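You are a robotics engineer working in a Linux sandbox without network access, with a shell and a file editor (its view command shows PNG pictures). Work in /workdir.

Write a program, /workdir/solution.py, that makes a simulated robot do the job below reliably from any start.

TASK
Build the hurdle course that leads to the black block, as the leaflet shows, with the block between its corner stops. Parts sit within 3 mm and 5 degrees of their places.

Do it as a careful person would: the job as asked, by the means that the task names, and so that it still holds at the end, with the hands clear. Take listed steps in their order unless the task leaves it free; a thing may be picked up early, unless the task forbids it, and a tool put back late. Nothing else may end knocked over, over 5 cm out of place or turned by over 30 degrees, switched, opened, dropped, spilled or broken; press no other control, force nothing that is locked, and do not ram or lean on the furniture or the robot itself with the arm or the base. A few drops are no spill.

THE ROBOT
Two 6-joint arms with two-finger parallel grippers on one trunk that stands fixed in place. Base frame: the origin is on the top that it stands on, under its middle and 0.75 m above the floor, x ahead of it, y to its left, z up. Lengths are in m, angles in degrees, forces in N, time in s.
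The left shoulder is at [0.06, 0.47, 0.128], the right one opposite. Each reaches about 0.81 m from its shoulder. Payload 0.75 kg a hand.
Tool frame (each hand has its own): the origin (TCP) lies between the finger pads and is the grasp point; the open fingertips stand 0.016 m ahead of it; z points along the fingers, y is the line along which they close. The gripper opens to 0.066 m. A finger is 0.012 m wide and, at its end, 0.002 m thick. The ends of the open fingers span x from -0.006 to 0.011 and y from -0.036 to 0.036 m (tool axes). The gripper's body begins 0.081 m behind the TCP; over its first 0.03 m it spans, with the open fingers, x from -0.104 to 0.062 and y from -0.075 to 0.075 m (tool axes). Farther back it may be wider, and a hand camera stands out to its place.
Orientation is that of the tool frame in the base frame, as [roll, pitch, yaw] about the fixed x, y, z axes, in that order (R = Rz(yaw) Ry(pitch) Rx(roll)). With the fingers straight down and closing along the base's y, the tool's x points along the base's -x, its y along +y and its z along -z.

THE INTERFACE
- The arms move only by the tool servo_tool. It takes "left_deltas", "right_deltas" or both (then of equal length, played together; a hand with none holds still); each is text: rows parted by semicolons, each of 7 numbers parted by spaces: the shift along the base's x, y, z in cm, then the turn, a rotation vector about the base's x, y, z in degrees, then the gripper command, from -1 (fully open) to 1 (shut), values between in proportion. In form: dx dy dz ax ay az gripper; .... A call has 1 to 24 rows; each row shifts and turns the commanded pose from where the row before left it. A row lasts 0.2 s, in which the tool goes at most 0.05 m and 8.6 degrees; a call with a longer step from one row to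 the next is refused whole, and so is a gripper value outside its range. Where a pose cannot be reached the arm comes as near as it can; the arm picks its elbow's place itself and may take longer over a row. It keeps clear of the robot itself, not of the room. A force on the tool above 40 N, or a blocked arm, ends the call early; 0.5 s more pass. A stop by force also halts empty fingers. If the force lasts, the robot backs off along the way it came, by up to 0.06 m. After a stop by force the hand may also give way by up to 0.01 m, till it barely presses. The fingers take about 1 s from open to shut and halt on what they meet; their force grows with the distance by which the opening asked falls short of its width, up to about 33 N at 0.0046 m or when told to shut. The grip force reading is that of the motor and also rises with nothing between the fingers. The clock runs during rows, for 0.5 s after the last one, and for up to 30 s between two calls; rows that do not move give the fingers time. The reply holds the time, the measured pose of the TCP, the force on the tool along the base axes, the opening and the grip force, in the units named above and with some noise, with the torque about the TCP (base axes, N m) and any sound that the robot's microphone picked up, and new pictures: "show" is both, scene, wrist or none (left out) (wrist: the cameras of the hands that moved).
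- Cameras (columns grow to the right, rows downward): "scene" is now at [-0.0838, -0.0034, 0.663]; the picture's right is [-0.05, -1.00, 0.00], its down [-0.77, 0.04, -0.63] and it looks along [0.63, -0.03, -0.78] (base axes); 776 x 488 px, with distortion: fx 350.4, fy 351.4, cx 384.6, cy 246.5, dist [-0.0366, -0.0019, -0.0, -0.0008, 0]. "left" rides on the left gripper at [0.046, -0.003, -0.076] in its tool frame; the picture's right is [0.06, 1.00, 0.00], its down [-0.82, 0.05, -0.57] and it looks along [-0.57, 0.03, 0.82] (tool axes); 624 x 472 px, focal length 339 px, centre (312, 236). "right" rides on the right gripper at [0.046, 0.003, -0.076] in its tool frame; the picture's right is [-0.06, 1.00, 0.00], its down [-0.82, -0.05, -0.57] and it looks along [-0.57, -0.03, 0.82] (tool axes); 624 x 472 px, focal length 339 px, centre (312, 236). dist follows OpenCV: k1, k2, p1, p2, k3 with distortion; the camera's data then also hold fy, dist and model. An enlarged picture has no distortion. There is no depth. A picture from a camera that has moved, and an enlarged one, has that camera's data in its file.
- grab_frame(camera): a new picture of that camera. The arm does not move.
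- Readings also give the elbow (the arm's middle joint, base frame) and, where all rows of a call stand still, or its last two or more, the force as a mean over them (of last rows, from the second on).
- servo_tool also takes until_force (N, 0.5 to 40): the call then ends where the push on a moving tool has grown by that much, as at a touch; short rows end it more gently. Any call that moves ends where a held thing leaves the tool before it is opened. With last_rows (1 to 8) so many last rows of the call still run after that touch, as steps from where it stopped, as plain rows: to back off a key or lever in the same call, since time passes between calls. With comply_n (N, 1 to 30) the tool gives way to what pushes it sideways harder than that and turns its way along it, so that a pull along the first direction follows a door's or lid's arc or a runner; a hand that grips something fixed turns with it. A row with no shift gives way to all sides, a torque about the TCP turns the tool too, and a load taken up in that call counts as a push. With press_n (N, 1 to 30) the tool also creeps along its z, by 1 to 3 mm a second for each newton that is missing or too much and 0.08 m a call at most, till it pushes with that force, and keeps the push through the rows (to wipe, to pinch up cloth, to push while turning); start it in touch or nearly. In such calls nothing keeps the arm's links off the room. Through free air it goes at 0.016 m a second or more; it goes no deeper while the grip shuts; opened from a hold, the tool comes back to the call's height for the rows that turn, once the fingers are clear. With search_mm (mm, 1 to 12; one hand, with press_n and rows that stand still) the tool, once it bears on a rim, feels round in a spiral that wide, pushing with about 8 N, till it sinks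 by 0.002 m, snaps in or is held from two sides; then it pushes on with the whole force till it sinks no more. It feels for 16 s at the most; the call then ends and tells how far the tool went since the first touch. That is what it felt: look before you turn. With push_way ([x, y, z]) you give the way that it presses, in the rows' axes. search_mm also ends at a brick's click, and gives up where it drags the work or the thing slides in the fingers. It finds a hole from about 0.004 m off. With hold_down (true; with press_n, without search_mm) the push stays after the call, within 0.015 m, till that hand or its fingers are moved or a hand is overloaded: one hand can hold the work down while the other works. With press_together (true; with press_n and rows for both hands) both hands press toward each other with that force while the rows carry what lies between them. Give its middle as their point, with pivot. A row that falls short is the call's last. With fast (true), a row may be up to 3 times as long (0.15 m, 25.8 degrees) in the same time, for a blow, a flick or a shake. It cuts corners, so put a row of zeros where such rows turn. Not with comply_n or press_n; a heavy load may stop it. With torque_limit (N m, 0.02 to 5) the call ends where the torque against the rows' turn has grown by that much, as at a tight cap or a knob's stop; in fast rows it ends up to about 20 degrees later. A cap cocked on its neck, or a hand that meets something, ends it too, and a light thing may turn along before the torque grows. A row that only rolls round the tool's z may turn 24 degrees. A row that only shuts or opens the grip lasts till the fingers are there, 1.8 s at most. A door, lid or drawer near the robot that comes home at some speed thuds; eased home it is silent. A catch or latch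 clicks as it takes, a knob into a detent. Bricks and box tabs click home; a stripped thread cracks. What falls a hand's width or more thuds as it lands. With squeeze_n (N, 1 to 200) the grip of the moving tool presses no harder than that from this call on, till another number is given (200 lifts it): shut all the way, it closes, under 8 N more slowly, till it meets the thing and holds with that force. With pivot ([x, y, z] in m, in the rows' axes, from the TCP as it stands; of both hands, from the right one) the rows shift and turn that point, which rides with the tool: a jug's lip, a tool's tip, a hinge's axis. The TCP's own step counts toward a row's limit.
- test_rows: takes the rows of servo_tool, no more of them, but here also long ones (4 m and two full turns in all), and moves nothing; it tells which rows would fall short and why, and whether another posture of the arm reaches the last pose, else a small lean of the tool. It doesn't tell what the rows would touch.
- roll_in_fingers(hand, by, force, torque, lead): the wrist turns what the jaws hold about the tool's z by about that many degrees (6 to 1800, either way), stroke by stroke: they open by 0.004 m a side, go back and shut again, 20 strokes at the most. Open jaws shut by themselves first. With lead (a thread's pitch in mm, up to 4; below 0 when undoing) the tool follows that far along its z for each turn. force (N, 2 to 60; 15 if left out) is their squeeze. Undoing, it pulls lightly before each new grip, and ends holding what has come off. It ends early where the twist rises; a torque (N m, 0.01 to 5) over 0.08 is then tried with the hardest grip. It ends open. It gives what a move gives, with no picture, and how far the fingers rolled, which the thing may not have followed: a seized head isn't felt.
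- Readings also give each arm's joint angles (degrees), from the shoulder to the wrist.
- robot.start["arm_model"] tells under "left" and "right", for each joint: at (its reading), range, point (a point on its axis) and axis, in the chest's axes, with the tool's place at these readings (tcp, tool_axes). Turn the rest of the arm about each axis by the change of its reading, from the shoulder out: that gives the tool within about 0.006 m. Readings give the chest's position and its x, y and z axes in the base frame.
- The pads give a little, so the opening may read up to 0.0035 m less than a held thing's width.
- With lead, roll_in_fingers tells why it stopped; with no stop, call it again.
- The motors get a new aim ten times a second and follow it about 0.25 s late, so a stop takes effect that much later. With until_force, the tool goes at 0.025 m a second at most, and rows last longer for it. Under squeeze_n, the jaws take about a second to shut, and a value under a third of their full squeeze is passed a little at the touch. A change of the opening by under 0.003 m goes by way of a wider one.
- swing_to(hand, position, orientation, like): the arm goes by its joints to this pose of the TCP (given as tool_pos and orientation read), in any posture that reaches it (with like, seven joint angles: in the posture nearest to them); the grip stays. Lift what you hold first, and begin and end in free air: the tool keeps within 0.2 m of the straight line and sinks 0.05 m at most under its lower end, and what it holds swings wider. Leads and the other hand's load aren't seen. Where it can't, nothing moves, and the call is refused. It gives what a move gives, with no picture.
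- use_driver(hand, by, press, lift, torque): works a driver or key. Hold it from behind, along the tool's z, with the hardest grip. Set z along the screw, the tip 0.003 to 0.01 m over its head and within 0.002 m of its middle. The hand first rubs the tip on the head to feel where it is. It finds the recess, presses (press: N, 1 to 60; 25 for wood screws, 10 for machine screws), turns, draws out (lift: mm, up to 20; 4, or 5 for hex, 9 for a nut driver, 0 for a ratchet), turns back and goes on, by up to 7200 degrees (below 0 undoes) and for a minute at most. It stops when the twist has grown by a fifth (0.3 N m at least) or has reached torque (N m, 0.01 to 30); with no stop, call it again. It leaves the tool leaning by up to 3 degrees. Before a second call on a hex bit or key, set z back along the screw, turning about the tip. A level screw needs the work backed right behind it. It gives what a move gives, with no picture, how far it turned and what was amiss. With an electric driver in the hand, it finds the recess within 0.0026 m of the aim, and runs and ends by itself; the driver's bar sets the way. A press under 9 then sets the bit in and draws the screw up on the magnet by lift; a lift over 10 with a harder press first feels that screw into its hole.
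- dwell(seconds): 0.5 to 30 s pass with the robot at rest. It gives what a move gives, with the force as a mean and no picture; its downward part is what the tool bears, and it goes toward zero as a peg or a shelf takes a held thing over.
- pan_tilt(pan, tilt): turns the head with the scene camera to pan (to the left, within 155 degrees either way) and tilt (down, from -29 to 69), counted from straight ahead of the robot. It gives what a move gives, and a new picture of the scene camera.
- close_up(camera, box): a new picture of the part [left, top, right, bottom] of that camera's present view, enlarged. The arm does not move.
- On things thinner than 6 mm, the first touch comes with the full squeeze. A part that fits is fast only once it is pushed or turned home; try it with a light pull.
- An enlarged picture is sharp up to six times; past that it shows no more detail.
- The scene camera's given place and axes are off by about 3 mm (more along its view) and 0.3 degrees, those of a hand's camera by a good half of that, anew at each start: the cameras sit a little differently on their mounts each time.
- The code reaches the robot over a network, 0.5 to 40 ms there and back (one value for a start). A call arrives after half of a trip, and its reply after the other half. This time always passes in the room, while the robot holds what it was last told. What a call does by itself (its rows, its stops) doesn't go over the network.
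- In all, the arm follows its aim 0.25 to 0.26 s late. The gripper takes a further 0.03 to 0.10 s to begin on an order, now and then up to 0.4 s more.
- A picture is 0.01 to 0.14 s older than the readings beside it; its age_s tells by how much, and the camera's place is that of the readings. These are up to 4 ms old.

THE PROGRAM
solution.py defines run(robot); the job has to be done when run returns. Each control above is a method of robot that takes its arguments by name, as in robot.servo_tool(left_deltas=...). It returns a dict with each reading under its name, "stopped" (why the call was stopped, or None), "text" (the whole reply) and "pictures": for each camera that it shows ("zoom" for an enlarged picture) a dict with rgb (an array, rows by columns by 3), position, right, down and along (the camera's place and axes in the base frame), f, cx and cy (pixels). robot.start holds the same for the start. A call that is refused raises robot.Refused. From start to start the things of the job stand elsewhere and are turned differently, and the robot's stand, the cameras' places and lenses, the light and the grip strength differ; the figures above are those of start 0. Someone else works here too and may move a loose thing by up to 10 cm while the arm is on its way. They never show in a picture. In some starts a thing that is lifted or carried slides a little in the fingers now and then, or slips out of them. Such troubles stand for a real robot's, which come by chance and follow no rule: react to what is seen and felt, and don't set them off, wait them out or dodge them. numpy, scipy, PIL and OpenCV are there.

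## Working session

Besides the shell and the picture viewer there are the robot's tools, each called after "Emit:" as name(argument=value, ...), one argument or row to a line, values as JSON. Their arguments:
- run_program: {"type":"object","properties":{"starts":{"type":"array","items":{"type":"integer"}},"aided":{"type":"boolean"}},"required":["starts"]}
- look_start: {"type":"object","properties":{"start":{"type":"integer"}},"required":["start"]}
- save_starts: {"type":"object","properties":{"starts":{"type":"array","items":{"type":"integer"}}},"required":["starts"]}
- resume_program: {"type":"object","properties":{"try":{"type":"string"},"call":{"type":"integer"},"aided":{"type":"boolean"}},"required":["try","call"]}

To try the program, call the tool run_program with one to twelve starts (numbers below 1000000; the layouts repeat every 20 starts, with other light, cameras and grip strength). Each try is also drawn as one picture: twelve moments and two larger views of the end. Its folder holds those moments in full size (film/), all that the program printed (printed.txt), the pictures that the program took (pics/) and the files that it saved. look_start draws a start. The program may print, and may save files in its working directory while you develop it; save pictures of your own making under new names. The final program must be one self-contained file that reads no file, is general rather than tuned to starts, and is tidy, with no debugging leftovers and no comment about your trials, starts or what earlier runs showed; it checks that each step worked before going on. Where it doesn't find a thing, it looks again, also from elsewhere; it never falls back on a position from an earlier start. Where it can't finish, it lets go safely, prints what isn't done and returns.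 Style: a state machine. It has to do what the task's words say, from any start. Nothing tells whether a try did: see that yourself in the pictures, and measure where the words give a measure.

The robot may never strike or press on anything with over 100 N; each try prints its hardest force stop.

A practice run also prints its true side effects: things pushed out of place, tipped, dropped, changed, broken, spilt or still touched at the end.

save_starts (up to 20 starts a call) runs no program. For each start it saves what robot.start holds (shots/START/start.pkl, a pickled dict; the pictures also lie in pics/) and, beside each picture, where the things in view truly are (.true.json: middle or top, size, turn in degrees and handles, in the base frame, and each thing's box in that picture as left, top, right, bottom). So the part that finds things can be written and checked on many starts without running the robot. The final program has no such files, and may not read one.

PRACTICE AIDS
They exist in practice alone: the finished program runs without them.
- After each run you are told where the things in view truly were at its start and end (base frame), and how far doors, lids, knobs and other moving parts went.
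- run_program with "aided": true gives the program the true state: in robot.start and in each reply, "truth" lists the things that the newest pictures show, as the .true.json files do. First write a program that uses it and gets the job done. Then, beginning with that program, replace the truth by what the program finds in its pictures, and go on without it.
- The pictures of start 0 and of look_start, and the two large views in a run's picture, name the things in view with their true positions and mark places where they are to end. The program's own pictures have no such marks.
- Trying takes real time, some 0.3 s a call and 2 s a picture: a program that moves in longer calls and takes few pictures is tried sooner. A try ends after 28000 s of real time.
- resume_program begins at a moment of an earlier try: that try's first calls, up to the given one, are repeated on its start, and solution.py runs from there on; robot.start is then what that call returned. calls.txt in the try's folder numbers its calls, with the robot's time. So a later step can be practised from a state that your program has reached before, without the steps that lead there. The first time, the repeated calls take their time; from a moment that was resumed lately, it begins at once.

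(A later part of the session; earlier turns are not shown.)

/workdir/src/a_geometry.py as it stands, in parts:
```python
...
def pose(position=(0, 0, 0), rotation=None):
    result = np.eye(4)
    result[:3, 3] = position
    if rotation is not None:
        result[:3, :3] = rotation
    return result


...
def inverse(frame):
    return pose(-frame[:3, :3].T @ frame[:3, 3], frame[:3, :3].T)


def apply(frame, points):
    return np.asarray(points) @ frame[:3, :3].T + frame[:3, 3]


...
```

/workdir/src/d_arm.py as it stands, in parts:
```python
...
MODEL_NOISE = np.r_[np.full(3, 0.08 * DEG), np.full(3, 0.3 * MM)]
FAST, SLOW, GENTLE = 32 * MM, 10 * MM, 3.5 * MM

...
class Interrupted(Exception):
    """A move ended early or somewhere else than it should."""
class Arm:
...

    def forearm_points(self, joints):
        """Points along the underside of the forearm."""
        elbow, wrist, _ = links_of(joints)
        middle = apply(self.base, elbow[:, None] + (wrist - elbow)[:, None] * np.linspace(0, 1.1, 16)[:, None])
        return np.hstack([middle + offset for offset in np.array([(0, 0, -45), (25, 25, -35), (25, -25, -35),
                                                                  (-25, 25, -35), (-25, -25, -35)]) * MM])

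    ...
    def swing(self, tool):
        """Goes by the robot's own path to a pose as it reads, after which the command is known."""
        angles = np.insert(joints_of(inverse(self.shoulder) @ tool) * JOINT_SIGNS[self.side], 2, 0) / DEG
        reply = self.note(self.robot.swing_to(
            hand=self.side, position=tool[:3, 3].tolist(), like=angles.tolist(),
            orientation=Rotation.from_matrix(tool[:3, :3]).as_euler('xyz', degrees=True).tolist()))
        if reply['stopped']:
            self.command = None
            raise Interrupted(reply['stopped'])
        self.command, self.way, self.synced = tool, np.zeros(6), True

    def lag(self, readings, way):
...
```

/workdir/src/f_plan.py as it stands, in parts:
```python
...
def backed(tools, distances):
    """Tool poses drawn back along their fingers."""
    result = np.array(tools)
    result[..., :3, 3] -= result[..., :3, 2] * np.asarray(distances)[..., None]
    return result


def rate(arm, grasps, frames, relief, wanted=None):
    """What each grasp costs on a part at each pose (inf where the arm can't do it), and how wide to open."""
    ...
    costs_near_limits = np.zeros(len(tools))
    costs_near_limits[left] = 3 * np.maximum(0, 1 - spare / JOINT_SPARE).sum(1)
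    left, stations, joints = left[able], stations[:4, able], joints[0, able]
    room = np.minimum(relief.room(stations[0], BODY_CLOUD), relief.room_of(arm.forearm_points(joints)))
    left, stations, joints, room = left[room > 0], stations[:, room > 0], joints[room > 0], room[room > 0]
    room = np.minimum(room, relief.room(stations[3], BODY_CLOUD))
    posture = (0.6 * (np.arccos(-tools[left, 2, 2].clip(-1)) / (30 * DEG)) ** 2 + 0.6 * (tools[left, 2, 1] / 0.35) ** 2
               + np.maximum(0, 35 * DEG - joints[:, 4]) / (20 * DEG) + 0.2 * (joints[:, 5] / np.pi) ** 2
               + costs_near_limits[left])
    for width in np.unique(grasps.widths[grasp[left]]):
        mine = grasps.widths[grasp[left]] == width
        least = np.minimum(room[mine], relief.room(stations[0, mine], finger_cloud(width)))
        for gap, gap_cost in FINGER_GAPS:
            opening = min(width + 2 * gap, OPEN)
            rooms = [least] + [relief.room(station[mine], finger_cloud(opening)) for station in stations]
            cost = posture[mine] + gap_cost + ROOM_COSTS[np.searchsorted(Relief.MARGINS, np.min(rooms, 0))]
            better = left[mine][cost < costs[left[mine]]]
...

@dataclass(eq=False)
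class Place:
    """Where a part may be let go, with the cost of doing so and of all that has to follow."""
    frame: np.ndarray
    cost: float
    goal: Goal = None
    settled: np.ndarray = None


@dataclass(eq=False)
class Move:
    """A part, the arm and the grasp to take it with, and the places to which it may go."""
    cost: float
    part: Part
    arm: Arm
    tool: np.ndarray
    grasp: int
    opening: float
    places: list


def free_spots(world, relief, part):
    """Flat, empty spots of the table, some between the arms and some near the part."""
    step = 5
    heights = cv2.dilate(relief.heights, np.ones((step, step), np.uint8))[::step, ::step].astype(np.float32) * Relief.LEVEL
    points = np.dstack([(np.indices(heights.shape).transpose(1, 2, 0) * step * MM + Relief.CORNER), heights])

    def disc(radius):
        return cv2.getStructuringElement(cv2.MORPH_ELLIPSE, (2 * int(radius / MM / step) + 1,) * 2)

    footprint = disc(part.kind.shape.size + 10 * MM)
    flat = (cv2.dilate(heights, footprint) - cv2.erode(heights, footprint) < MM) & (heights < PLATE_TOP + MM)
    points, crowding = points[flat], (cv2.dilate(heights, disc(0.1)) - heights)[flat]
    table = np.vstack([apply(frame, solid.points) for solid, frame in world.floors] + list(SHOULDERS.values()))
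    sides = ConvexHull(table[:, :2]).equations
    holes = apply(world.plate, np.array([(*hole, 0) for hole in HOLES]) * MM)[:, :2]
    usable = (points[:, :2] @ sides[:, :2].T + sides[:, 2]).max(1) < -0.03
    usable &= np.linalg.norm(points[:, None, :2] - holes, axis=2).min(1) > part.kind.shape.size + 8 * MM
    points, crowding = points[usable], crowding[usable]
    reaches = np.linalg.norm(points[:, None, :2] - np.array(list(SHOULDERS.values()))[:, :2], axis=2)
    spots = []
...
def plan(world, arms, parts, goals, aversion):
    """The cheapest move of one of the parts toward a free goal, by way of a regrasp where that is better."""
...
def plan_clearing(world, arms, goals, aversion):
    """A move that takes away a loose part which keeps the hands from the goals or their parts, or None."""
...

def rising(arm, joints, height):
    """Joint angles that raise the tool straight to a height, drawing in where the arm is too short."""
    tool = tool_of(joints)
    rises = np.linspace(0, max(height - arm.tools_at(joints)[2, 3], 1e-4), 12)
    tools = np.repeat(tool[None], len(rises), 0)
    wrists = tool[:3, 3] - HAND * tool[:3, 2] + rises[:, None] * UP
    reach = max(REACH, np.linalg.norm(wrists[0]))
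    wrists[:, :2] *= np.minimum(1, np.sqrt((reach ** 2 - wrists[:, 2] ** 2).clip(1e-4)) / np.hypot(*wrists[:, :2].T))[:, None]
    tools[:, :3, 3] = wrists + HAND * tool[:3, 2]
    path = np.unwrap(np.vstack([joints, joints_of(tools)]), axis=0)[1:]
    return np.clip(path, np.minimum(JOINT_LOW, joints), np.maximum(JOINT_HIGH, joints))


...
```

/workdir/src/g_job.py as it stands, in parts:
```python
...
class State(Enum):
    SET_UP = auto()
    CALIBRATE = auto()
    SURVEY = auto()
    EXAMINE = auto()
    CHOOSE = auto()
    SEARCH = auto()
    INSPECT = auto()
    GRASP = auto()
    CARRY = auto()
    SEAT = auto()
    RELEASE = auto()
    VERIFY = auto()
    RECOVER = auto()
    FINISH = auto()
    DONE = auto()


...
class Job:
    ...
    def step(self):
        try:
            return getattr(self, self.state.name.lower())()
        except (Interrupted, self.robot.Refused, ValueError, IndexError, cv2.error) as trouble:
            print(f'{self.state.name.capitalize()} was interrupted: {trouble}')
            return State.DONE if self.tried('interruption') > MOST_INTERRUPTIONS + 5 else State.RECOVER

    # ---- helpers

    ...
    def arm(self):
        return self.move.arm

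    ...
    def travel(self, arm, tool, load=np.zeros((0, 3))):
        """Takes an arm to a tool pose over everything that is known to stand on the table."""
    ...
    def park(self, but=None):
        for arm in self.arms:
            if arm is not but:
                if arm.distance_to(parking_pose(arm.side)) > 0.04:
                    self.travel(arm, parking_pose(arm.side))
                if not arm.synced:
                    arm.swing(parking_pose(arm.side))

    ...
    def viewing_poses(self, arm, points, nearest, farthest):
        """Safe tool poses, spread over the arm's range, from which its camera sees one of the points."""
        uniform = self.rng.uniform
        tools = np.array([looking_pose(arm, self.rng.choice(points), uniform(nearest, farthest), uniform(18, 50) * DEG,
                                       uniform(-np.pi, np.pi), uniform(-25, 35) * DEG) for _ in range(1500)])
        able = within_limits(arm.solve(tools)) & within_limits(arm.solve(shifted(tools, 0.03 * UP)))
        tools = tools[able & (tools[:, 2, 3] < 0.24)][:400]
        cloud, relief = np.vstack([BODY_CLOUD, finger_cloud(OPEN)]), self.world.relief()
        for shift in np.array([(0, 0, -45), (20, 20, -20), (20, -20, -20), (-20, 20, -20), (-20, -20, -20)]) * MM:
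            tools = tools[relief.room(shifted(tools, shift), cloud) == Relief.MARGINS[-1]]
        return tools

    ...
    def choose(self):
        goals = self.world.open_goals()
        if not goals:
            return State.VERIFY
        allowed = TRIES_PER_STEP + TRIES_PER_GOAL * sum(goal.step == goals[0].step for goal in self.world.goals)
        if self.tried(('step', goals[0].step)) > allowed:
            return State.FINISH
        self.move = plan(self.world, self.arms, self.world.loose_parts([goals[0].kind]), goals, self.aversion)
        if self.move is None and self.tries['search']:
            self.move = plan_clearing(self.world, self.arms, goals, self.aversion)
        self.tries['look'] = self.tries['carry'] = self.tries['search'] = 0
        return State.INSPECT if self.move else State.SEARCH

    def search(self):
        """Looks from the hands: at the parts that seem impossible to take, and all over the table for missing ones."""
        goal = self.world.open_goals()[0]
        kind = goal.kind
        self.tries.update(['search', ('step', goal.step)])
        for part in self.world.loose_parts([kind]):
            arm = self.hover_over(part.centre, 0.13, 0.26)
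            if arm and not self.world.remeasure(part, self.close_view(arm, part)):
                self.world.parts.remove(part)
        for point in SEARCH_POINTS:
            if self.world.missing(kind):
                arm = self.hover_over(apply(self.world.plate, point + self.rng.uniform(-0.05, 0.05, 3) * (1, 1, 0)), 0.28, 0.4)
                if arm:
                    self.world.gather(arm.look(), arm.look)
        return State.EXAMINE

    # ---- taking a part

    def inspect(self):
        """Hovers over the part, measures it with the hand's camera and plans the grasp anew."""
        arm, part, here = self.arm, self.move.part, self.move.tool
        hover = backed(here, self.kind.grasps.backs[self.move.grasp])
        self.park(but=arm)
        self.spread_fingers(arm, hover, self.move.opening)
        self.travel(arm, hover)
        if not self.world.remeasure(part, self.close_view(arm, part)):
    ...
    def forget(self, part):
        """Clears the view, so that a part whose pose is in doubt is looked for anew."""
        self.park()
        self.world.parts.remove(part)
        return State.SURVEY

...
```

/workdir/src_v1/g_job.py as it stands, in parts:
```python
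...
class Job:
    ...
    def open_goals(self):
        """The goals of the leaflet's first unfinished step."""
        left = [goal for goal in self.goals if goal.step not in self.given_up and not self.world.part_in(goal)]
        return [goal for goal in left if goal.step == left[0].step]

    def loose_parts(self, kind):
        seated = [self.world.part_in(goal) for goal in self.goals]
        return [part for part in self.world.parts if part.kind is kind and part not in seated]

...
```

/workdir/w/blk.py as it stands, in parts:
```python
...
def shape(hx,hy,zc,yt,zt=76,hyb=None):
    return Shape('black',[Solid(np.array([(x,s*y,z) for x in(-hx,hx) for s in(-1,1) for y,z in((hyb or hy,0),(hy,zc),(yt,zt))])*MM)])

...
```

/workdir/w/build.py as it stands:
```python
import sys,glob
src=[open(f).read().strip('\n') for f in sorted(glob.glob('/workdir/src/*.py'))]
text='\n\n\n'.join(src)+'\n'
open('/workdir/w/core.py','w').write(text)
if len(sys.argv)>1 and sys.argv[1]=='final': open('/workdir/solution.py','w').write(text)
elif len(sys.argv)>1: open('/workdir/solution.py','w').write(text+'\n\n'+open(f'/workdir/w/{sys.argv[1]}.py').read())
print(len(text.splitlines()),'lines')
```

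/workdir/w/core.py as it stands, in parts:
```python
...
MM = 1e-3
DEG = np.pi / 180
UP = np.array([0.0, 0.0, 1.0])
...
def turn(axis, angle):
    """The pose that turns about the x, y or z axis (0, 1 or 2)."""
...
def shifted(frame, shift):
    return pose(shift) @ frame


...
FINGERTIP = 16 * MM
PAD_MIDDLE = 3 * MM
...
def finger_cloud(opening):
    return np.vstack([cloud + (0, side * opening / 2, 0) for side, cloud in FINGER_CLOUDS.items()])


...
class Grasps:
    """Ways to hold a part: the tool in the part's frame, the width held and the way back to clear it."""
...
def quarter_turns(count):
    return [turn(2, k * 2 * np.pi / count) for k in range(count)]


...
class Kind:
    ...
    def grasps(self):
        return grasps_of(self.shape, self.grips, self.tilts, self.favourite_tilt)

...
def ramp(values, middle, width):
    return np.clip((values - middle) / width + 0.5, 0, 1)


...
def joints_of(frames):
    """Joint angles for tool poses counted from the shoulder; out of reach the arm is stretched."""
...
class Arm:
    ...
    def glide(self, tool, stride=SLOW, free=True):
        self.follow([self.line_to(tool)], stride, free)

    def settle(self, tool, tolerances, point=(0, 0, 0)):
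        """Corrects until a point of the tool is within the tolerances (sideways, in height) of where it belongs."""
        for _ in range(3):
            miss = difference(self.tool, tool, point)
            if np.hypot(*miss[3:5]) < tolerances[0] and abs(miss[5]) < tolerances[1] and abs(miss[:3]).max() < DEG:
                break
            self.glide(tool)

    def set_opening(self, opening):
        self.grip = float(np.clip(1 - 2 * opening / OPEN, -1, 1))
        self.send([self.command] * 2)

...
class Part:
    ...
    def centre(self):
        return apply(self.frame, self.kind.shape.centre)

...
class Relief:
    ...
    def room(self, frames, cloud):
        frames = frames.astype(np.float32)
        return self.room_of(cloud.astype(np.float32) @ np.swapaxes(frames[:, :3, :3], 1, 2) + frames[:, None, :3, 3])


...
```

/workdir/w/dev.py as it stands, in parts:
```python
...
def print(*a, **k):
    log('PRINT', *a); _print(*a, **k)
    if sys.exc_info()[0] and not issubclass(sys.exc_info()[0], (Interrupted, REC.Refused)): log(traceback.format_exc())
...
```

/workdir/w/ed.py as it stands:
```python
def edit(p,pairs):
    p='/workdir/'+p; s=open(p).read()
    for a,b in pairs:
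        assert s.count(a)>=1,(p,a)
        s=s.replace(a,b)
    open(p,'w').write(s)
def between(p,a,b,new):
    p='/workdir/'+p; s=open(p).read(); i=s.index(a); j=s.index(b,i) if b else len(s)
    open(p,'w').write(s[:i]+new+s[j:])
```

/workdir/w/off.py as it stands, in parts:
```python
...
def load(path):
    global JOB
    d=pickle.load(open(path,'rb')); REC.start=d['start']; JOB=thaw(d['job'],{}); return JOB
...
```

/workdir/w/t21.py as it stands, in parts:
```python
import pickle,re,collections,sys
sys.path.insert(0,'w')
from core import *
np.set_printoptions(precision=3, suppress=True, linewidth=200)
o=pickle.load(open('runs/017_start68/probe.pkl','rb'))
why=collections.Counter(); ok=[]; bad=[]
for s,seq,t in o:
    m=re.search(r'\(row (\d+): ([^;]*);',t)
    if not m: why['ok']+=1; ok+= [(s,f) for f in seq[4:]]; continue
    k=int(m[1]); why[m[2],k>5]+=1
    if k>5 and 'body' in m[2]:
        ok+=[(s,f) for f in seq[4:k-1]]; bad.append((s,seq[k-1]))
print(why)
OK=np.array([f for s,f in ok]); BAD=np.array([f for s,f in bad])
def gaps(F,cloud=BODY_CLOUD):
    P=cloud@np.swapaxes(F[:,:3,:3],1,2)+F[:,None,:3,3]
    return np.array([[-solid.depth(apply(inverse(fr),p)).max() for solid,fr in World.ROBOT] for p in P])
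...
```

```bash
cd /workdir && cat > w/t22.py <<'EOF'
import sys; sys.path.insert(0,'w')
from t21 import *
def local(items):
    F=np.array([f for s,f in items]); P=F[:,:3,3]; m=np.hypot(P[:,0]-.06,abs(P[:,1])-.47)<np.hypot(P[:,0],P[:,1]); F=F[m].copy()
    F[:,0,3]-=.06; F[:,1,3]-=.47*np.sign(F[:,1,3]); return F
B=local(bad); O=local(ok); O=O[(np.hypot(O[:,0,3],O[:,1,3])<.2)&(O[:,2,3]<.09)]
JB,JO=(joints_of(shifted(F,-.128*UP))/DEG for F in (B,O))
print(len(B),len(O))
i=np.argsort(-JB[:,2])
for j,f in list(zip(JB[i],B[i]))[::8]: print(j.round(),(np.hypot(*f[:2,3])/MM).round(),(f[2,3]/MM).round())
img=np.full((700,1400,3),255,'u1')
for J,c,rad in ((joints_of(shifted(local(ok),-.128*UP))/DEG,(200,200,200),1),(JB,(0,0,255),3)):
    for j in J:
        cv2.circle(img,(int((j[2]-110)*11),int(690-(j[4]-15)*6)),rad,c,-1)
        cv2.circle(img,(int(700+(j[2]-110)*11),int(350-j[1]*4)),rad,c,-1)
cv2.imwrite('/tmp/a.png',img)
EOF
python w/t22.py
```

```text
Counter({'ok': 664, ("the arm would meet the robot's body", True): 233, ("the arm would meet the robot's body", False): 3})
201 1311
[-86. -31. 165.  19.  28.  -0.] 179.0 20.0
[ 39. -25. 161. -55.  45. -42.] 209.0 50.0
[-13. -26. 160.  31.  42. 107.] 180.0 30.0
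[ -65.  -29.  159.   -9.   44. -145.] 160.0 30.0
[-11. -24. 158.  38.  46.  92.] 189.0 40.0
[-28. -10. 157. -35.  53.  38.] 157.0 10.0
[ 109.  -18.  156.  -12.   42. -133.] 169.0 10.0
[ -44.  -24.  155.   -6.   40. -110.] 188.0 30.0
[ 39. -33. 155.  -9.  50. 114.] 173.0 60.0
[-16. -31. 154.  34.  87. -51.] 130.0 110.0
[  24.  -45.  153.   -7.   71. -117.] 121.0 90.0
[ -61.  -49.  153.    4.   77. -126.] 104.0 100.0
[ -23.  -48.  152.   -1.   76. -136.] 106.0 100.0
[ 69. -46. 152.  -8.  72. -37.] 124.0 100.0
[-139.  -36.  151.   28.   84.  -19.] 128.0 110.0
[-88. -27. 151.   5.  67. -34.] 130.0 60.0
[106. -20. 150.  -9.  54. -50.] 171.0 40.0
[  63.  -36.  150.   -2.   77. -140.] 111.0 90.0
[-116.  -40.  149.   23.   93.   61.] 103.0 130.0
[  5. -26. 148.   7.  65. -63.] 154.0 70.0
[-96.   3. 147.  44.  56. 124.] 213.0 10.0
[-67. -22. 146. -10.  71. -79.] 146.0 70.0
[-107.  -25.  144.    5.   80.   92.] 126.0 90.0
[ 28. -16. 141.  -5.  86. -24.] 119.0 90.0
[-17.  -9. 139.   2.  86.  36.] 123.0 80.0
[ -81.   -8.  137.   -5.   86. -133.] 137.0 80.0
```

View /tmp/a.png

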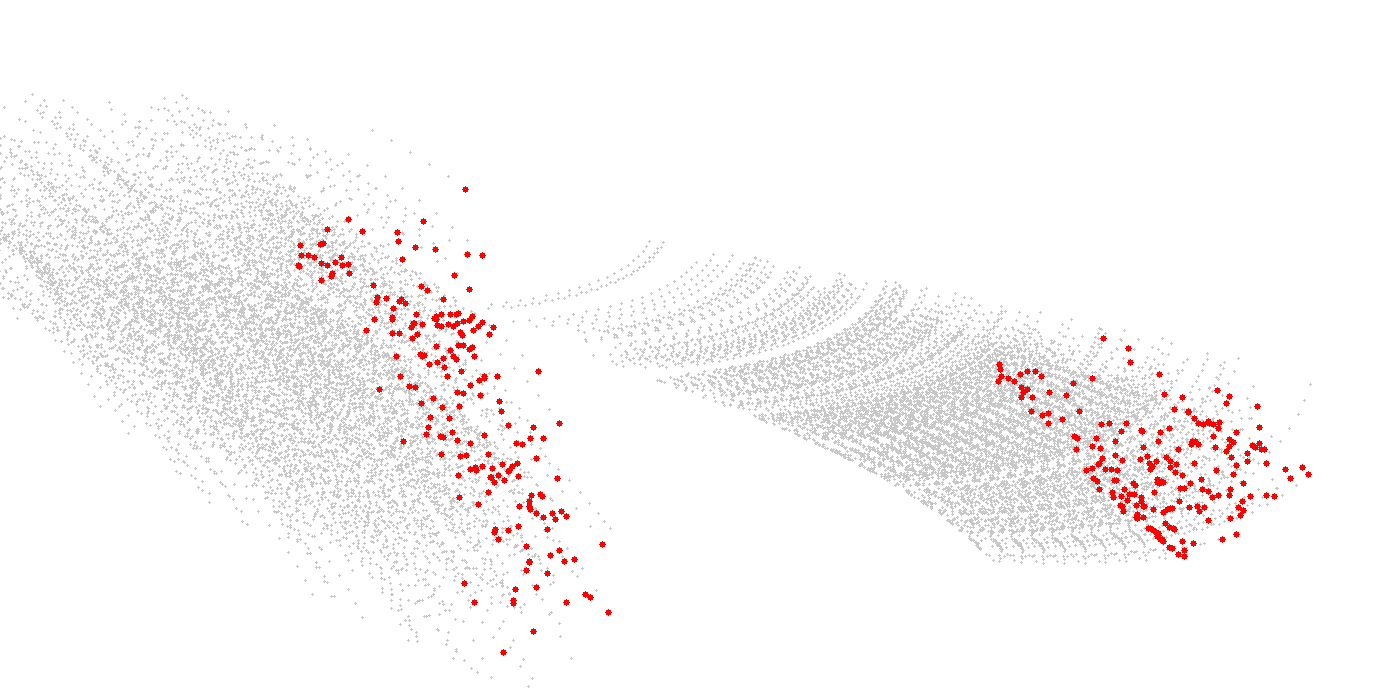

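```bash
cd /workdir && cat > w/t22.py <<'EOF'
import sys; sys.path.insert(0,'w')
from t21 import *
from scipy.optimize import minimize, differential_evolution
def local(items):
    F=np.array([f for s,f in items]); P=F[:,:3,3]; m=np.hypot(P[:,0]-.06,abs(P[:,1])-.47)<np.hypot(P[:,0],P[:,1]); F=F[m].copy()
    F[:,0,3]-=.06; F[:,1,3]-=.47*np.sign(F[:,1,3]); return F
B=local(bad); O=local(ok); O=O[(np.hypot(O[:,0,3],O[:,1,3])<.24)&(O[:,2,3]<.16)]
def prep(F):
    J=joints_of(shifted(F,-.128*UP)); return np.array([turn(2,-j[0])@f for j,f in zip(J,F)])
B,O=prep(B),prep(O)
O=O[::4]
# fit: union of two hand boxes vs. obstacle segment (waist frame) with radius
def boxgap(P,lo,hi):
    d=np.maximum(lo-P,P-hi); return np.linalg.norm(d.clip(0),axis=-1)+d.max(-1).clip(max=0)
def gap(F,p):
    x0,x1,y,z0,z1,R,H,H0,cx,zt,R2=p
    S=np.c_[np.full(6,cx),np.zeros(6),np.linspace(H0,H,6)]*MM
    L=np.einsum('nji,nkj->nki',F[:,:3,:3],S[None]-F[:,None,:3,3])/MM
    a=boxgap(L,np.array([x0,-y,z1]),np.array([x1,y,z0])).min(1)-R
    b=np.linalg.norm(L-np.array([0,0,1])*L[...,2:].clip(-200,zt),axis=-1).min(1)-R2
    return np.minimum(a,b)
def loss(p):
    return (gap(B,p).clip(0)**1.2).sum()+((-gap(O,p)-4).clip(0)**1.2).sum()
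r=differential_evolution(loss,[(-130,0),(0,100),(0,100),(-110,20),(-230,-80),(0,130),(60,220),(-50,100),(-40,60),(-100,30),(40,170)],maxiter=120,popsize=8,seed=0,tol=1e-3,polish=False)
print(r.x.round(),r.fun,np.percentile(gap(B,r.x),[0,10,50,90,97,100]),np.percentile(gap(O,r.x),[0,.3,1,3]))
EOF
time python w/t22.py
```

```text
Counter({'ok': 664, ("the arm would meet the robot's body", True): 233, ("the arm would meet the robot's body", False): 3})
[ -31.    0.   16. -110. -159.  125.   65.   -8.   47.  -52.  124.] 1084.570488739461 [-37.848 -20.254  -5.8     4.887   8.599  16.627] [-34.317 -24.173 -15.364  -5.731]
real	0m28.422s
user	0m27.609s
sys	0m0.069s
```

```bash
cd /workdir && cat > w/t22.py <<'EOF'
import sys; sys.path.insert(0,'w')
from t21 import *
def local(items):
    F=np.array([f for s,f in items]); P=F[:,:3,3]; m=np.hypot(P[:,0]-.06,abs(P[:,1])-.47)<np.hypot(P[:,0],P[:,1]); F=F[m].copy()
    F[:,0,3]-=.06; F[:,1,3]-=.47*np.sign(F[:,1,3]); return F
B=local(bad); O=local(ok); O=O[(np.hypot(O[:,0,3],O[:,1,3])<.19)&(O[:,2,3]<.08)]
res=[]
for x in (-30,-15,0):
 for z in (-60,-80,-100,-120,-140):
  for H in (0,30,60,90,120):
    f=lambda F: np.linalg.norm(F[:,:3,3]+F[:,:3,:3]@(np.array([x,0,z])*MM)-(0,0,H*MM),axis=1)
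    t=np.percentile(f(B),97); res.append(((f(O)>t).mean(),x,z,H,np.percentile(f(B),[10,50,90,97,100]), np.percentile(f(O),[1,5,20])))
for r in sorted(res,key=lambda r:-r[0])[:8]: print(r)
EOF
python w/t22.py; sed -n 1,60p src/a_geometry.py | grep -n "def ramp" -A4; grep -n "def ramp" -A4 src/*.py
```

```text
Counter({'ok': 664, ("the arm would meet the robot's body", True): 233, ("the arm would meet the robot's body", False): 3})
(np.float64(0.530952380952381), -30, -60, 60, array([0.136, 0.171, 0.189, 0.193, 0.214]), array([0.134, 0.146, 0.168]))
(np.float64(0.5142857142857142), -30, -80, 90, array([0.131, 0.167, 0.187, 0.194, 0.202]), array([0.13 , 0.144, 0.167]))
(np.float64(0.49404761904761907), -15, -80, 60, array([0.155, 0.176, 0.192, 0.198, 0.219]), array([0.153, 0.162, 0.179]))
(np.float64(0.48928571428571427), -30, -60, 30, array([0.156, 0.184, 0.2  , 0.204, 0.22 ]), array([0.146, 0.158, 0.179]))
(np.float64(0.48928571428571427), -15, -80, 90, array([0.139, 0.165, 0.182, 0.191, 0.213]), array([0.143, 0.154, 0.17 ]))
(np.float64(0.4845238095238095), -30, -60, 90, array([0.126, 0.161, 0.186, 0.19 , 0.212]), array([0.126, 0.14 , 0.161]))
(np.float64(0.4845238095238095), -30, -80, 60, array([0.149, 0.182, 0.196, 0.204, 0.21 ]), array([0.142, 0.153, 0.177]))
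(np.float64(0.48214285714285715), -15, -60, 30, array([0.16 , 0.181, 0.195, 0.199, 0.234]), array([0.158, 0.168, 0.182]))
src/c_vision.py:19:def ramp(values, middle, width):
src/c_vision.py-20-    return np.clip((values - middle) / width + 0.5, 0, 1)
src/c_vision.py-21-
src/c_vision.py-22-
src/c_vision.py-23-def told_pose(picture):
```

```bash
cd /workdir && python - <<'EOF'
import sys; sys.path.insert(0,'w')
from ed import *
edit('src/d_arm.py',[
("""FAST, SLOW, GENTLE =""","""HAND_MIDDLE = np.array([-30, 0, -80]) * MM
FAST, SLOW, GENTLE ="""),
("""    def forearm_points(self, joints):""",
'''    def crowding(self, tools):
        """How likely the robot is to keep the hand from these poses for being too near its shoulder, 0 to 1."""
        middles = tools[..., :3, :3] @ HAND_MIDDLE + tools[..., :3, 3]
        return 1 - ramp(np.linalg.norm(middles - (*self.shoulder[:2, 3], 0.09), axis=-1), 0.195, 0.04)

    def forearm_points(self, joints):'''),
("""        self.command, self.way, self.synced = tool, np.zeros(6), True
""","""        self.command, self.way, self.trims, self.synced = tool, np.zeros(6), np.zeros((2, 6)), True
"""),
("""            if reply['stopped']:
                raise Interrupted(reply['stopped'])
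        self.command = last""","""            if reply['stopped'] or 'out of reach' in reply['text']:
                raise Interrupted(reply['stopped'] or 'a pose was out of reach')
        self.command = last"""),
])
edit('src/f_plan.py',[
("""               + costs_near_limits[left])""","""               + costs_near_limits[left] + 6 * arm.crowding(tools[left]))"""),
])
edit('src/g_job.py',[
("""        tools = tools[able & (tools[:, 2, 3] < 0.24)][:400]""","""        tools = tools[able & (tools[:, 2, 3] < 0.24) & (arm.crowding(tools) == 0)][:400]"""),
("""            print(f'{self.state.name.capitalize()} was interrupted: {trouble}')
""","""            print(f'{self.state.name.capitalize()} was interrupted: {trouble}')
            if self.state in (State.INSPECT, State.GRASP):
                self.failed_tools.append(self.move.tool)
"""),
])
EOF
awk -v a=605 -v b=700 '{n=substr($0,2,4)+0} n>=a && n<=b' runs/016_start72/log.txt | cut -c1-200 | tail -32; ls runs/016_start72/dbg | tail -8; ls runs/016_start72/st | tail -4; ls runs/016_start72/pics | tail -12
```

```text
[ 623 1211] == done 14 known 15
[ 623 1239] CHOOSE -> SEARCH 
[ 627 1267]   remeasure bar True [1.   0.99] [ 99 102] merits [2.73] rot[-0.1 -0.  -0.1] mm[ 0.1 -0.5  0.1] truth e=[0.8 0.9 0.4] tilt 0/47 yaw 103.3/-167.0
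[ 627 1267] SEARCH -> EXAMINE 
[ 627 1267] EXAMINE -> CHOOSE 
[ 627 1267] == done 14 known 15
[ 627 1291] CHOOSE -> SEARCH 
[ 631 1321]   remeasure bar True [1.   0.99] [ 94 102] merits [2.7] rot[-0. -0. -0.] mm[ 0.1 -0.1 -0. ] truth e=[0.9 0.8 0.4] tilt 0/47 yaw 103.3/-167.0
[ 631 1321] SEARCH -> EXAMINE 
[ 631 1321] EXAMINE -> CHOOSE 
[ 631 1321] == done 14 known 15
[ 631 1345] CHOOSE -> SEARCH 
[ 633 1362]   remeasure bar True [1.   0.99] [108 102] merits [2.72] rot[-0. -0. -0.] mm[ 0.4 -0.2  0.3] truth e=[1.3 0.6 0.7] tilt 0/47 yaw 103.3/-167.0
[ 633 1362] SEARCH -> EXAMINE 
[ 633 1362] EXAMINE -> CHOOSE 
[ 633 1362] == done 14 known 15
[ 633 1385] CHOOSE -> INSPECT bar right cost 10.2 w12 open 19 lean 20 at [ 490. -146.   20.]
[ 636 1411]   remeasure bar True [0.92 0.99] [ 85 102] merits [2.6] rot[0.2 0.  0.1] mm[-0.7  0.5 -0.3] truth e=[0.5 1.1 0.4] tilt 0/47 yaw 103.4/-167.0
[ 636 1412] INSPECT -> CHOOSE bar right cost 10.2 w12 open 19 lean 20 at [ 490. -146.   20.]
[ 636 1412] == done 14 known 15
[ 636 1438] CHOOSE -> SEARCH 
[ 639 1462]   remeasure bar True [0.98 0.99] [100 102] merits [2.69] rot[-0.2 -0.  -0.1] mm[ 0.2 -0.2  0.3] truth e=[0.8 0.9 0.7] tilt 0/47 yaw 103.3/-167.0
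[ 639 1462] SEARCH -> EXAMINE 
[ 639 1462] EXAMINE -> CHOOSE 
[ 639 1462] == done 14 known 15
[ 639 1486] CHOOSE -> INSPECT bar right cost 10.2 w12 open 19 lean 20 at [ 490. -146.   20.]
[ 642 1513]   remeasure bar True [0.97 0.99] [ 84 102] merits [2.63] rot[0.1 0.  0.1] mm[-0.   0.4 -0.4] truth e=[0.7 1.3 0.3] tilt 0/47 yaw 103.4/-167.0
[ 642 1513] INSPECT -> CHOOSE bar right cost 10.2 w12 open 19 lean 20 at [ 490. -146.   20.]
[ 642 1513] == done 14 known 15
[ 642 1513] CHOOSE -> FINISH bar right cost 10.2 w12 open 19 lean 20 at [ 490. -146.   20.]
[ 644 1522] FINISH -> DONE 
[ 644 1522] PRINT Not done: bar on the blue posts
0613_chk.jpg
0623_pre.jpg
0627_pre.jpg
0631_pre.jpg
0633_pre.jpg
0636_pre.jpg
0639_pre.jpg
0642_pre.jpg
0633_CHOOSE.pkl
0636_CHOOSE.pkl
0639_CHOOSE.pkl
0642_CHOOSE.pkl
675_zoom.json
675_zoom.png
679_zoom.json
679_zoom.png
682_zoom.json
682_zoom.png
685_zoom.json
685_zoom.png
689_zoom.json
689_zoom.png
692_zoom.json
692_zoom.png
```

```bash
cd /workdir && ls runs/016_start72/film | tail -5; cat w/off.py | head -40; python - <<'EOF'
import cv2,glob,numpy as np
fs=sorted(glob.glob('runs/016_start72/pics/*scene.png'))
a=cv2.imread(fs[-1]); b=cv2.imread('runs/016_start72/dbg/0639_pre.jpg'); c=cv2.imread('runs/016_start72/dbg/0642_pre.jpg')
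print(a.shape,b.shape,c.shape)
W=max(a.shape[1],b.shape[1],c.shape[1])
cv2.imwrite('/tmp/a.png',np.vstack([np.pad(x,((0,0),(0,W-x.shape[1]),(0,0))) for x in (a,b,c)]))
EOF
```

```text
07_574s.png
08_649s.png
09_789s.png
10_882s.png
11_1099s.png
import sys,os,glob,json,pickle,types
sys.path.insert(0,'/workdir/w')
_s=open('/workdir/w/core.py').read()+open('/workdir/w/dev.py').read()
exec(compile(_s,'/workdir/solution.py','exec'))
class _R:
    class Refused(Exception): pass
    n=0; truth=[]; calls=[]
REC=_R(); LOGF=sys.stdout; T0=time.time(); print=_print
def load(path):
    global JOB
    d=pickle.load(open(path,'rb')); REC.start=d['start']; JOB=thaw(d['job'],{}); return JOB
def pic(path):
    p=json.load(open(path[:-4]+'.json')); p['rgb']=cv2.imread(path)[:,:,::-1].copy(); return p
def hand_view(arm,path):
    p=pic(path); arm.reading=joints_of(inverse(arm.shoulder)@told_pose(p)@inverse(arm.told_mount))
    return View(p,arm.tool@arm.mount,arm.white,hand_solids(arm.tool,OPEN)[:2])
def pic_files(d):
    calls=pickle.load(open(d+'/calls.pkl','rb'))['calls']; F=sorted(glob.glob(d+'/pics/*.png'),key=lambda f:int(f.split('/')[-1].split('_')[0]))[3:]
    return dict(zip([c[0] for c in calls if c[1] in('close_up','grab_frame','pan_tilt')],F))
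(488, 776, 3) (400, 1166, 3) (400, 1166, 3)
```

View /tmp/a.png

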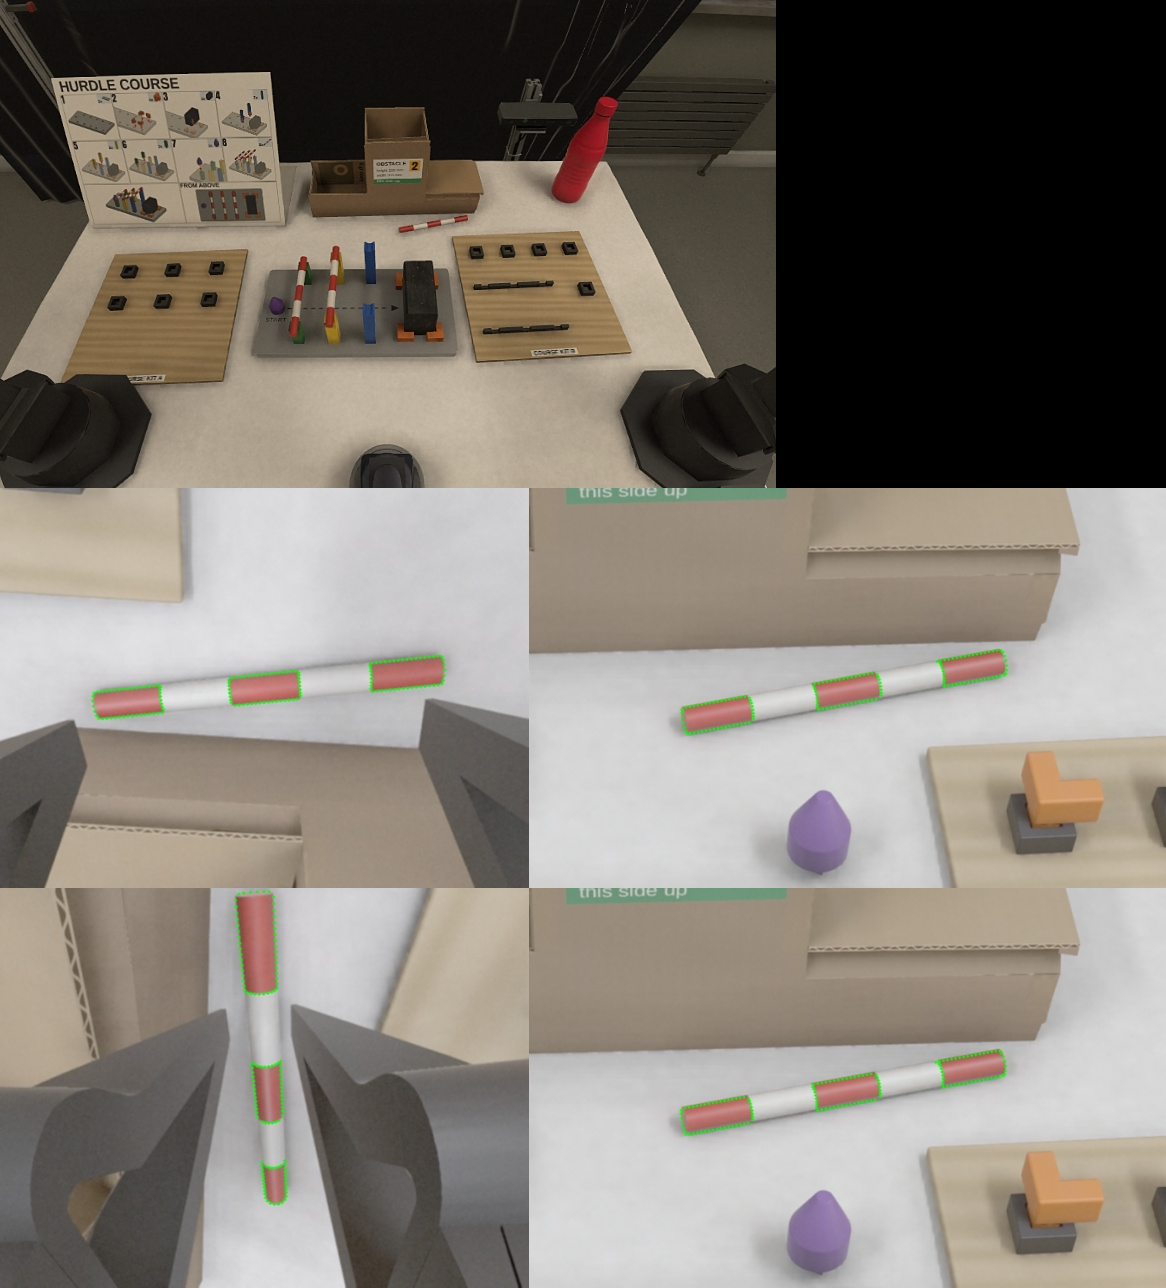

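```bash
cd /workdir && python - <<'EOF'
import sys; sys.path.insert(0,'w')
from ed import *
edit('src/f_plan.py',[
("""def rising(arm, joints, height):""",
'''@dataclass(eq=False)
class Shove:
    """A part, and the arm and the tool poses between which its shut fingers push it."""
    cost: float
    part: Part
    arm: Arm
    start: np.ndarray
    end: np.ndarray


def shoving_poses(points):
    """Tool poses with the fingertips just over the floor, behind points that are to be pushed along x."""
    found, fingers = [], finger_cloud(0)
    for share, yaw, lean, gap in itertools.product((0, -0.3, 0.3), range(0, 360, 45), (-25, 0, 25, 40), (5, 9, 14)):
        y = share * np.ptp(points[:, 1])
        tool = turn(2, yaw * DEG) @ turn(1, (180 - lean) * DEG)
        tip = (*apply(tool, (PAD_MIDDLE, 0, FINGERTIP))[:2], apply(tool, fingers)[:, 2].min())
        behind = points[abs(points[:, 1] - y) < 5 * MM, 0].min(initial=0) - gap * MM
        found.append((shifted(tool, np.subtract((behind, y, 2.5 * MM), tip)), 0.0, 50 * MM, 8 * abs(share) + gap / 20))
    return Grasps(*(np.array(column) for column in zip(*found)))


def plan_shove(world, arms, part):
    """The best push that takes a part from where no hand fits round it to where one does, or None."""
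    kind, shoves = part.kind, []
    relief, crowded = world.relief(without=part), world.relief()
    points = apply(part.frame, kind.shape.cloud)
    longest = np.linalg.eigh(np.cov(points[:, :2].T))[1][:, 1]
    base = pose((*part.centre[:2], points[:, 2].min().clip(0))) @ turn(2, np.arctan2(longest[1], longest[0]))
    for track, distance in itertools.product(base @ quarter_turns(4), (0.04, 0.09)):
        shifts = np.linspace(0.012, distance, 6)[:, None] * track[:3, 0]
        frames = np.array([shifted(part.frame, shift) for shift in shifts])
        strays = np.linalg.norm(part.centre + shifts[[0, -1]] - world.plate[:3, 3], axis=1)
        if relief.room(shifted(frames, 3 * MM * UP), kind.shape.cloud).min() == 0 or strays[1] > max(strays[0], 0.4):
            continue
        taking = min((rate(arm, kind.grasps, frames[-1] @ np.array(kind.symmetries), relief)[0].min(1)
                      + kind.grasps.costs).min() for arm in arms)
        poses = shoving_poses(apply(inverse(track), points))
        for arm in arms:
            costs = (rate(arm, poses, track[None], crowded)[0][:, 0] + poses.costs + taking + distance / 0.05
                     + rate(arm, poses, np.array([shifted(track, shift) for shift in shifts]), relief)[0].max(1))
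            start = track @ poses.frames[costs.argmin()]
            shoves.append(Shove(costs.min(), part, arm, start, shifted(start, shifts[-1] + 6 * MM * track[:3, 0])))
    return min((shove for shove in shoves if np.isfinite(shove.cost)), key=lambda shove: shove.cost, default=None)


def rising(arm, joints, height):'''),
])
edit('src/g_job.py',[
("""    INSPECT = auto()
""","""    SHOVE = auto()
    INSPECT = auto()
"""),
("""        self.move = plan(self.world, self.arms, self.world.loose_parts([goals[0].kind]), goals, self.aversion)
        if self.move is None and self.tries['search']:
            self.move = plan_clearing(self.world, self.arms, goals, self.aversion)
        self.tries['look'] = self.tries['carry'] = self.tries['search'] = 0
        return State.INSPECT if self.move else State.SEARCH
""","""        searched = self.tries['search', goals[0].step]
        self.move = plan(self.world, self.arms, self.world.loose_parts([goals[0].kind]), goals, self.aversion)
        if self.move is None and searched:
            self.move = plan_clearing(self.world, self.arms, goals, self.aversion)
        self.tries['look'] = self.tries['carry'] = 0
        return State.INSPECT if self.move else State.SHOVE if searched else State.SEARCH
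"""),
("""        self.tries.update(['search', ('step', goal.step)])
""","""        self.tries.update([('search', goal.step), ('step', goal.step)])
"""),
("""    # ---- taking a part
""",'''    def shove(self):
        """Pushes a part that can't be taken where it lies into the open."""
        parts = self.world.loose_parts([self.world.open_goals()[0].kind])
        shove = min(filter(None, (plan_shove(self.world, self.arms, part) for part in parts)),
                    key=lambda shove: shove.cost, default=None)
        if shove is None:
            return State.SEARCH
        arm = shove.arm
        self.park(but=arm)
        arm.set_opening(3 * MM)
        self.travel(arm, backed(shove.start, 50 * MM))
        for distance in (35 * MM, 25 * MM):
            arm.glide(backed(shove.start, distance))
        arm.settle(backed(shove.start, 25 * MM), (1.3 * MM, 2 * MM))
        arm.glide(shove.start, free=False)
        arm.glide(shove.end, GENTLE, free=False)
        arm.glide(backed(shove.end, 50 * MM), free=False)
        return self.forget(shove.part)

    # ---- taking a part
'''),
])
EOF
python w/build.py dev && cat > w/t23.py <<'EOF'
exec(open('/workdir/w/off.py').read())
J=load(sys.argv[1]); W=J.world
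for part in W.loose_parts():
    t=time.time(); s=plan_shove(W,J.arms,part)
    print(part.kind.name,part.centre/MM,s and (s.cost,s.arm.side,s.start[:3,3]/MM,s.end[:3,3]/MM,s.start[:3,0],s.start[:3,2]),time.time()-t)
EOF
python w/t23.py runs/016_start72/st/0627_CHOOSE.pkl; grep -n "def shifted" -A6 src/a_geometry.py; grep -n -E "^(622|623|627) " runs/016_start72/calls.txt | cut -c1-150; tail -3 runs/016_start72/calls.txt | cut -c1-150
```

```text
2305 lines
bar [ 484.82 -104.21    6.42] (np.float64(12.029708621051302), 'right', array([ 495.93, -193.04,   17.91]), array([474.  , -99.58,  17.91]), array([0.88, 0.21, 0.42]), array([ 0.41,  0.1 , -0.91])) 1.9183261394500732
87:def shifted(frame, shift):
88-    return pose(shift) @ frame
89-
90-
91-def upright_turn(direction):
92-    """The smallest turn that makes a direction point up."""
93-    direction = unit(np.asarray(direction, float))
622:622 913.8 s servo_tool
623:623 913.8 s close_up
627:627 947.2 s close_up
642 1090.0 s close_up
643 1095.9 s servo_tool
644 1098.7 s servo_tool
```

```bash
cd /workdir && cat > w/t23.py <<'EOF'
exec(open('/workdir/w/off.py').read())
J=load(sys.argv[1]); world=W=J.world; arms=J.arms
print([ (np.round(f[:3,3]/MM), round(np.arctan2(f[1,0],f[0,0])/DEG,1)) for s,f in W.fixtures[3:]])
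for part in W.loose_parts():
    kind=part.kind
    relief, crowded = world.relief(without=part), world.relief()
    points = apply(part.frame, kind.shape.cloud)
    longest = np.linalg.eigh(np.cov(points[:, :2].T))[1][:, 1]
    base = pose((*part.centre[:2], points[:, 2].min().clip(0))) @ turn(2, np.arctan2(longest[1], longest[0]))
    for track, distance in itertools.product(base @ quarter_turns(4), (0.04, 0.06, 0.09)):
        shifts = np.linspace(0.012, distance, 6)[:, None] * track[:3, 0]
        frames = np.array([shifted(part.frame, shift) for shift in shifts])
        room=relief.room(shifted(frames, 3 * MM * UP), kind.shape.cloud)
        taking = min((rate(arm, kind.grasps, frames[-1] @ np.array(kind.symmetries), relief)[0].min(1) + kind.grasps.costs).min() for arm in arms)
        poses = shoving_poses(apply(inverse(track), points))
        print(track[:2,0],distance,room/MM,taking,[((rate(arm, poses, track[None], crowded)[0][:, 0] + poses.costs).min().round(1),rate(arm, poses, np.array([shifted(track, shift) for shift in shifts]), relief)[0].max(1).min().round(1)) for arm in arms])
EOF
python w/t23.py runs/016_start72/st/0627_CHOOSE.pkl | sed 's/np.float64//g'
```

```text
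[(array([516., -23.,  -0.]), (1.4)), (array([516., -23.,  -0.]), (1.4)), (array([485., 424.,  -0.]), (0.8)), (array([ 586., -418.,   -0.]), (-14.6))]
[-0.23  0.97] 0.04 [6. 6. 6. 6. 6. 6.] inf [((inf), (inf)), ((2.9), (0.5))]
[-0.23  0.97] 0.06 [6. 6. 6. 6. 6. 6.] 9.019448949460871 [((inf), (inf)), ((2.9), (0.5))]
[-0.23  0.97] 0.09 [6. 6. 6. 6. 6. 6.] 6.486338792930722 [((inf), (inf)), ((2.9), (0.6))]
[-0.97 -0.23] 0.04 [6. 6. 6. 6. 0. 0.] 2.3323550074855155 [((inf), (inf)), ((inf), (0.5))]
[-0.97 -0.23] 0.06 [6. 6. 3. 0. 0. 0.] 0.12171860169118236 [((inf), (inf)), ((inf), (0.6))]
[-0.97 -0.23] 0.09 [6. 6. 0. 0. 0. 0.] 0.47941976742484127 [((inf), (inf)), ((inf), (2.6))]
[ 0.23 -0.97] 0.04 [6. 6. 6. 6. 6. 6.] inf [((inf), (inf)), ((inf), (2.5))]
[ 0.23 -0.97] 0.06 [6. 6. 6. 6. 6. 6.] 7.333225626291706 [((inf), (inf)), ((inf), (2.5))]
[ 0.23 -0.97] 0.09 [6. 6. 6. 6. 6. 6.] 3.5598321181942763 [((inf), (inf)), ((inf), (2.5))]
[0.97 0.23] 0.04 [0. 0. 0. 0. 0. 0.] inf [((7.7), (inf)), ((1.3), (inf))]
[0.97 0.23] 0.06 [0. 0. 0. 0. 0. 0.] inf [((7.7), (inf)), ((1.3), (inf))]
[0.97 0.23] 0.09 [0. 0. 0. 0. 0. 0.] inf [((7.7), (inf)), ((1.3), (inf))]
```

```bash
cd /workdir && python - <<'EOF'
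import sys; sys.path.insert(0,'w')
from ed import *
edit('src/f_plan.py',[
("""    for share, yaw, lean, gap in itertools.product((0, -0.3, 0.3), range(0, 360, 45), (-25, 0, 25, 40), (5, 9, 14)):""",
"""    for share, yaw, lean, gap in itertools.product((0, -0.3, 0.3), range(0, 360, 45), range(-45, 46, 15), (6, 12, 18)):"""),
("(0.04, 0.09)):","(0.025, 0.05, 0.09)):"),
("""            shoves.append(Shove(costs.min(), part, arm, start, shifted(start, shifts[-1] + 6 * MM * track[:3, 0])))
""","""            slack = cKDTree(points).query(apply(start, finger_cloud(0)))[0].min()
            shoves.append(Shove(costs.min(), part, arm, start, shifted(start, (distance + slack) * track[:3, 0])))
"""),
])
EOF
python w/build.py dev; sed -i 's/(0.04, 0.06, 0.09)/(0.025, 0.05, 0.09)/' w/t23.py; cat >> w/t23.py <<'EOF'
    t=time.time(); s=plan_shove(W,J.arms,part)
    print(part.kind.name,part.centre/MM,s and (s.cost,s.arm.side,s.start[:3,3]/MM,s.end[:3,3]/MM,s.start[:3,0],s.start[:3,2]),time.time()-t)
EOF
python w/t23.py runs/016_start72/st/0627_CHOOSE.pkl | sed 's/np.float64//g'; echo '{"moves":1,"resume":"/workdir/runs/016_start72/st/0623_CHOOSE.pkl"}' > w/cfg.json
```

```text
2306 lines
[(array([516., -23.,  -0.]), (1.4)), (array([516., -23.,  -0.]), (1.4)), (array([485., 424.,  -0.]), (0.8)), (array([ 586., -418.,   -0.]), (-14.6))]
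[-0.23  0.97] 0.025 [6. 6. 6. 6. 6. 6.] inf [((inf), (inf)), ((2.8), (0.7))]
[-0.23  0.97] 0.05 [6. 6. 6. 6. 6. 6.] 9.110705706673055 [((inf), (inf)), ((2.8), (0.9))]
[-0.23  0.97] 0.09 [6. 6. 6. 6. 6. 6.] 6.486338792930722 [((inf), (inf)), ((2.8), (1.1))]
[-0.97 -0.23] 0.025 [6. 6. 6. 6. 6. 6.] 3.2331622269160745 [((inf), (2.6)), ((4.1), (0.4))]
[-0.97 -0.23] 0.05 [6. 6. 6. 0. 0. 0.] 0.1221189650118497 [((inf), (inf)), ((4.1), (0.8))]
[-0.97 -0.23] 0.09 [6. 6. 0. 0. 0. 0.] 0.47941976742484127 [((inf), (inf)), ((4.1), (4.8))]
[ 0.23 -0.97] 0.025 [6. 6. 6. 6. 6. 6.] inf [((4.9), (inf)), ((3.7), (1.0))]
[ 0.23 -0.97] 0.05 [6. 6. 6. 6. 6. 6.] 9.058024517333614 [((4.9), (inf)), ((3.7), (1.0))]
[ 0.23 -0.97] 0.09 [6. 6. 6. 6. 6. 6.] 3.5598321181942763 [((4.9), (inf)), ((3.7), (1.1))]
[0.97 0.23] 0.025 [0. 0. 0. 0. 0. 0.] inf [((inf), (2.5)), ((1.3), (0.8))]
[0.97 0.23] 0.05 [0. 0. 0. 0. 0. 0.] inf [((inf), (inf)), ((1.3), (inf))]
[0.97 0.23] 0.09 [0. 0. 0. 0. 0. 0.] inf [((inf), (inf)), ((1.3), (inf))]
bar [ 484.82 -104.21    6.42] ((8.641999692058732), 'right', array([ 497.7 , -101.19,   17.38]), array([ 470.22, -107.64,   17.38]), array([0.84, 0.2 , 0.5 ]), array([ 0.49,  0.11, -0.87])) 3.567208766937256
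```

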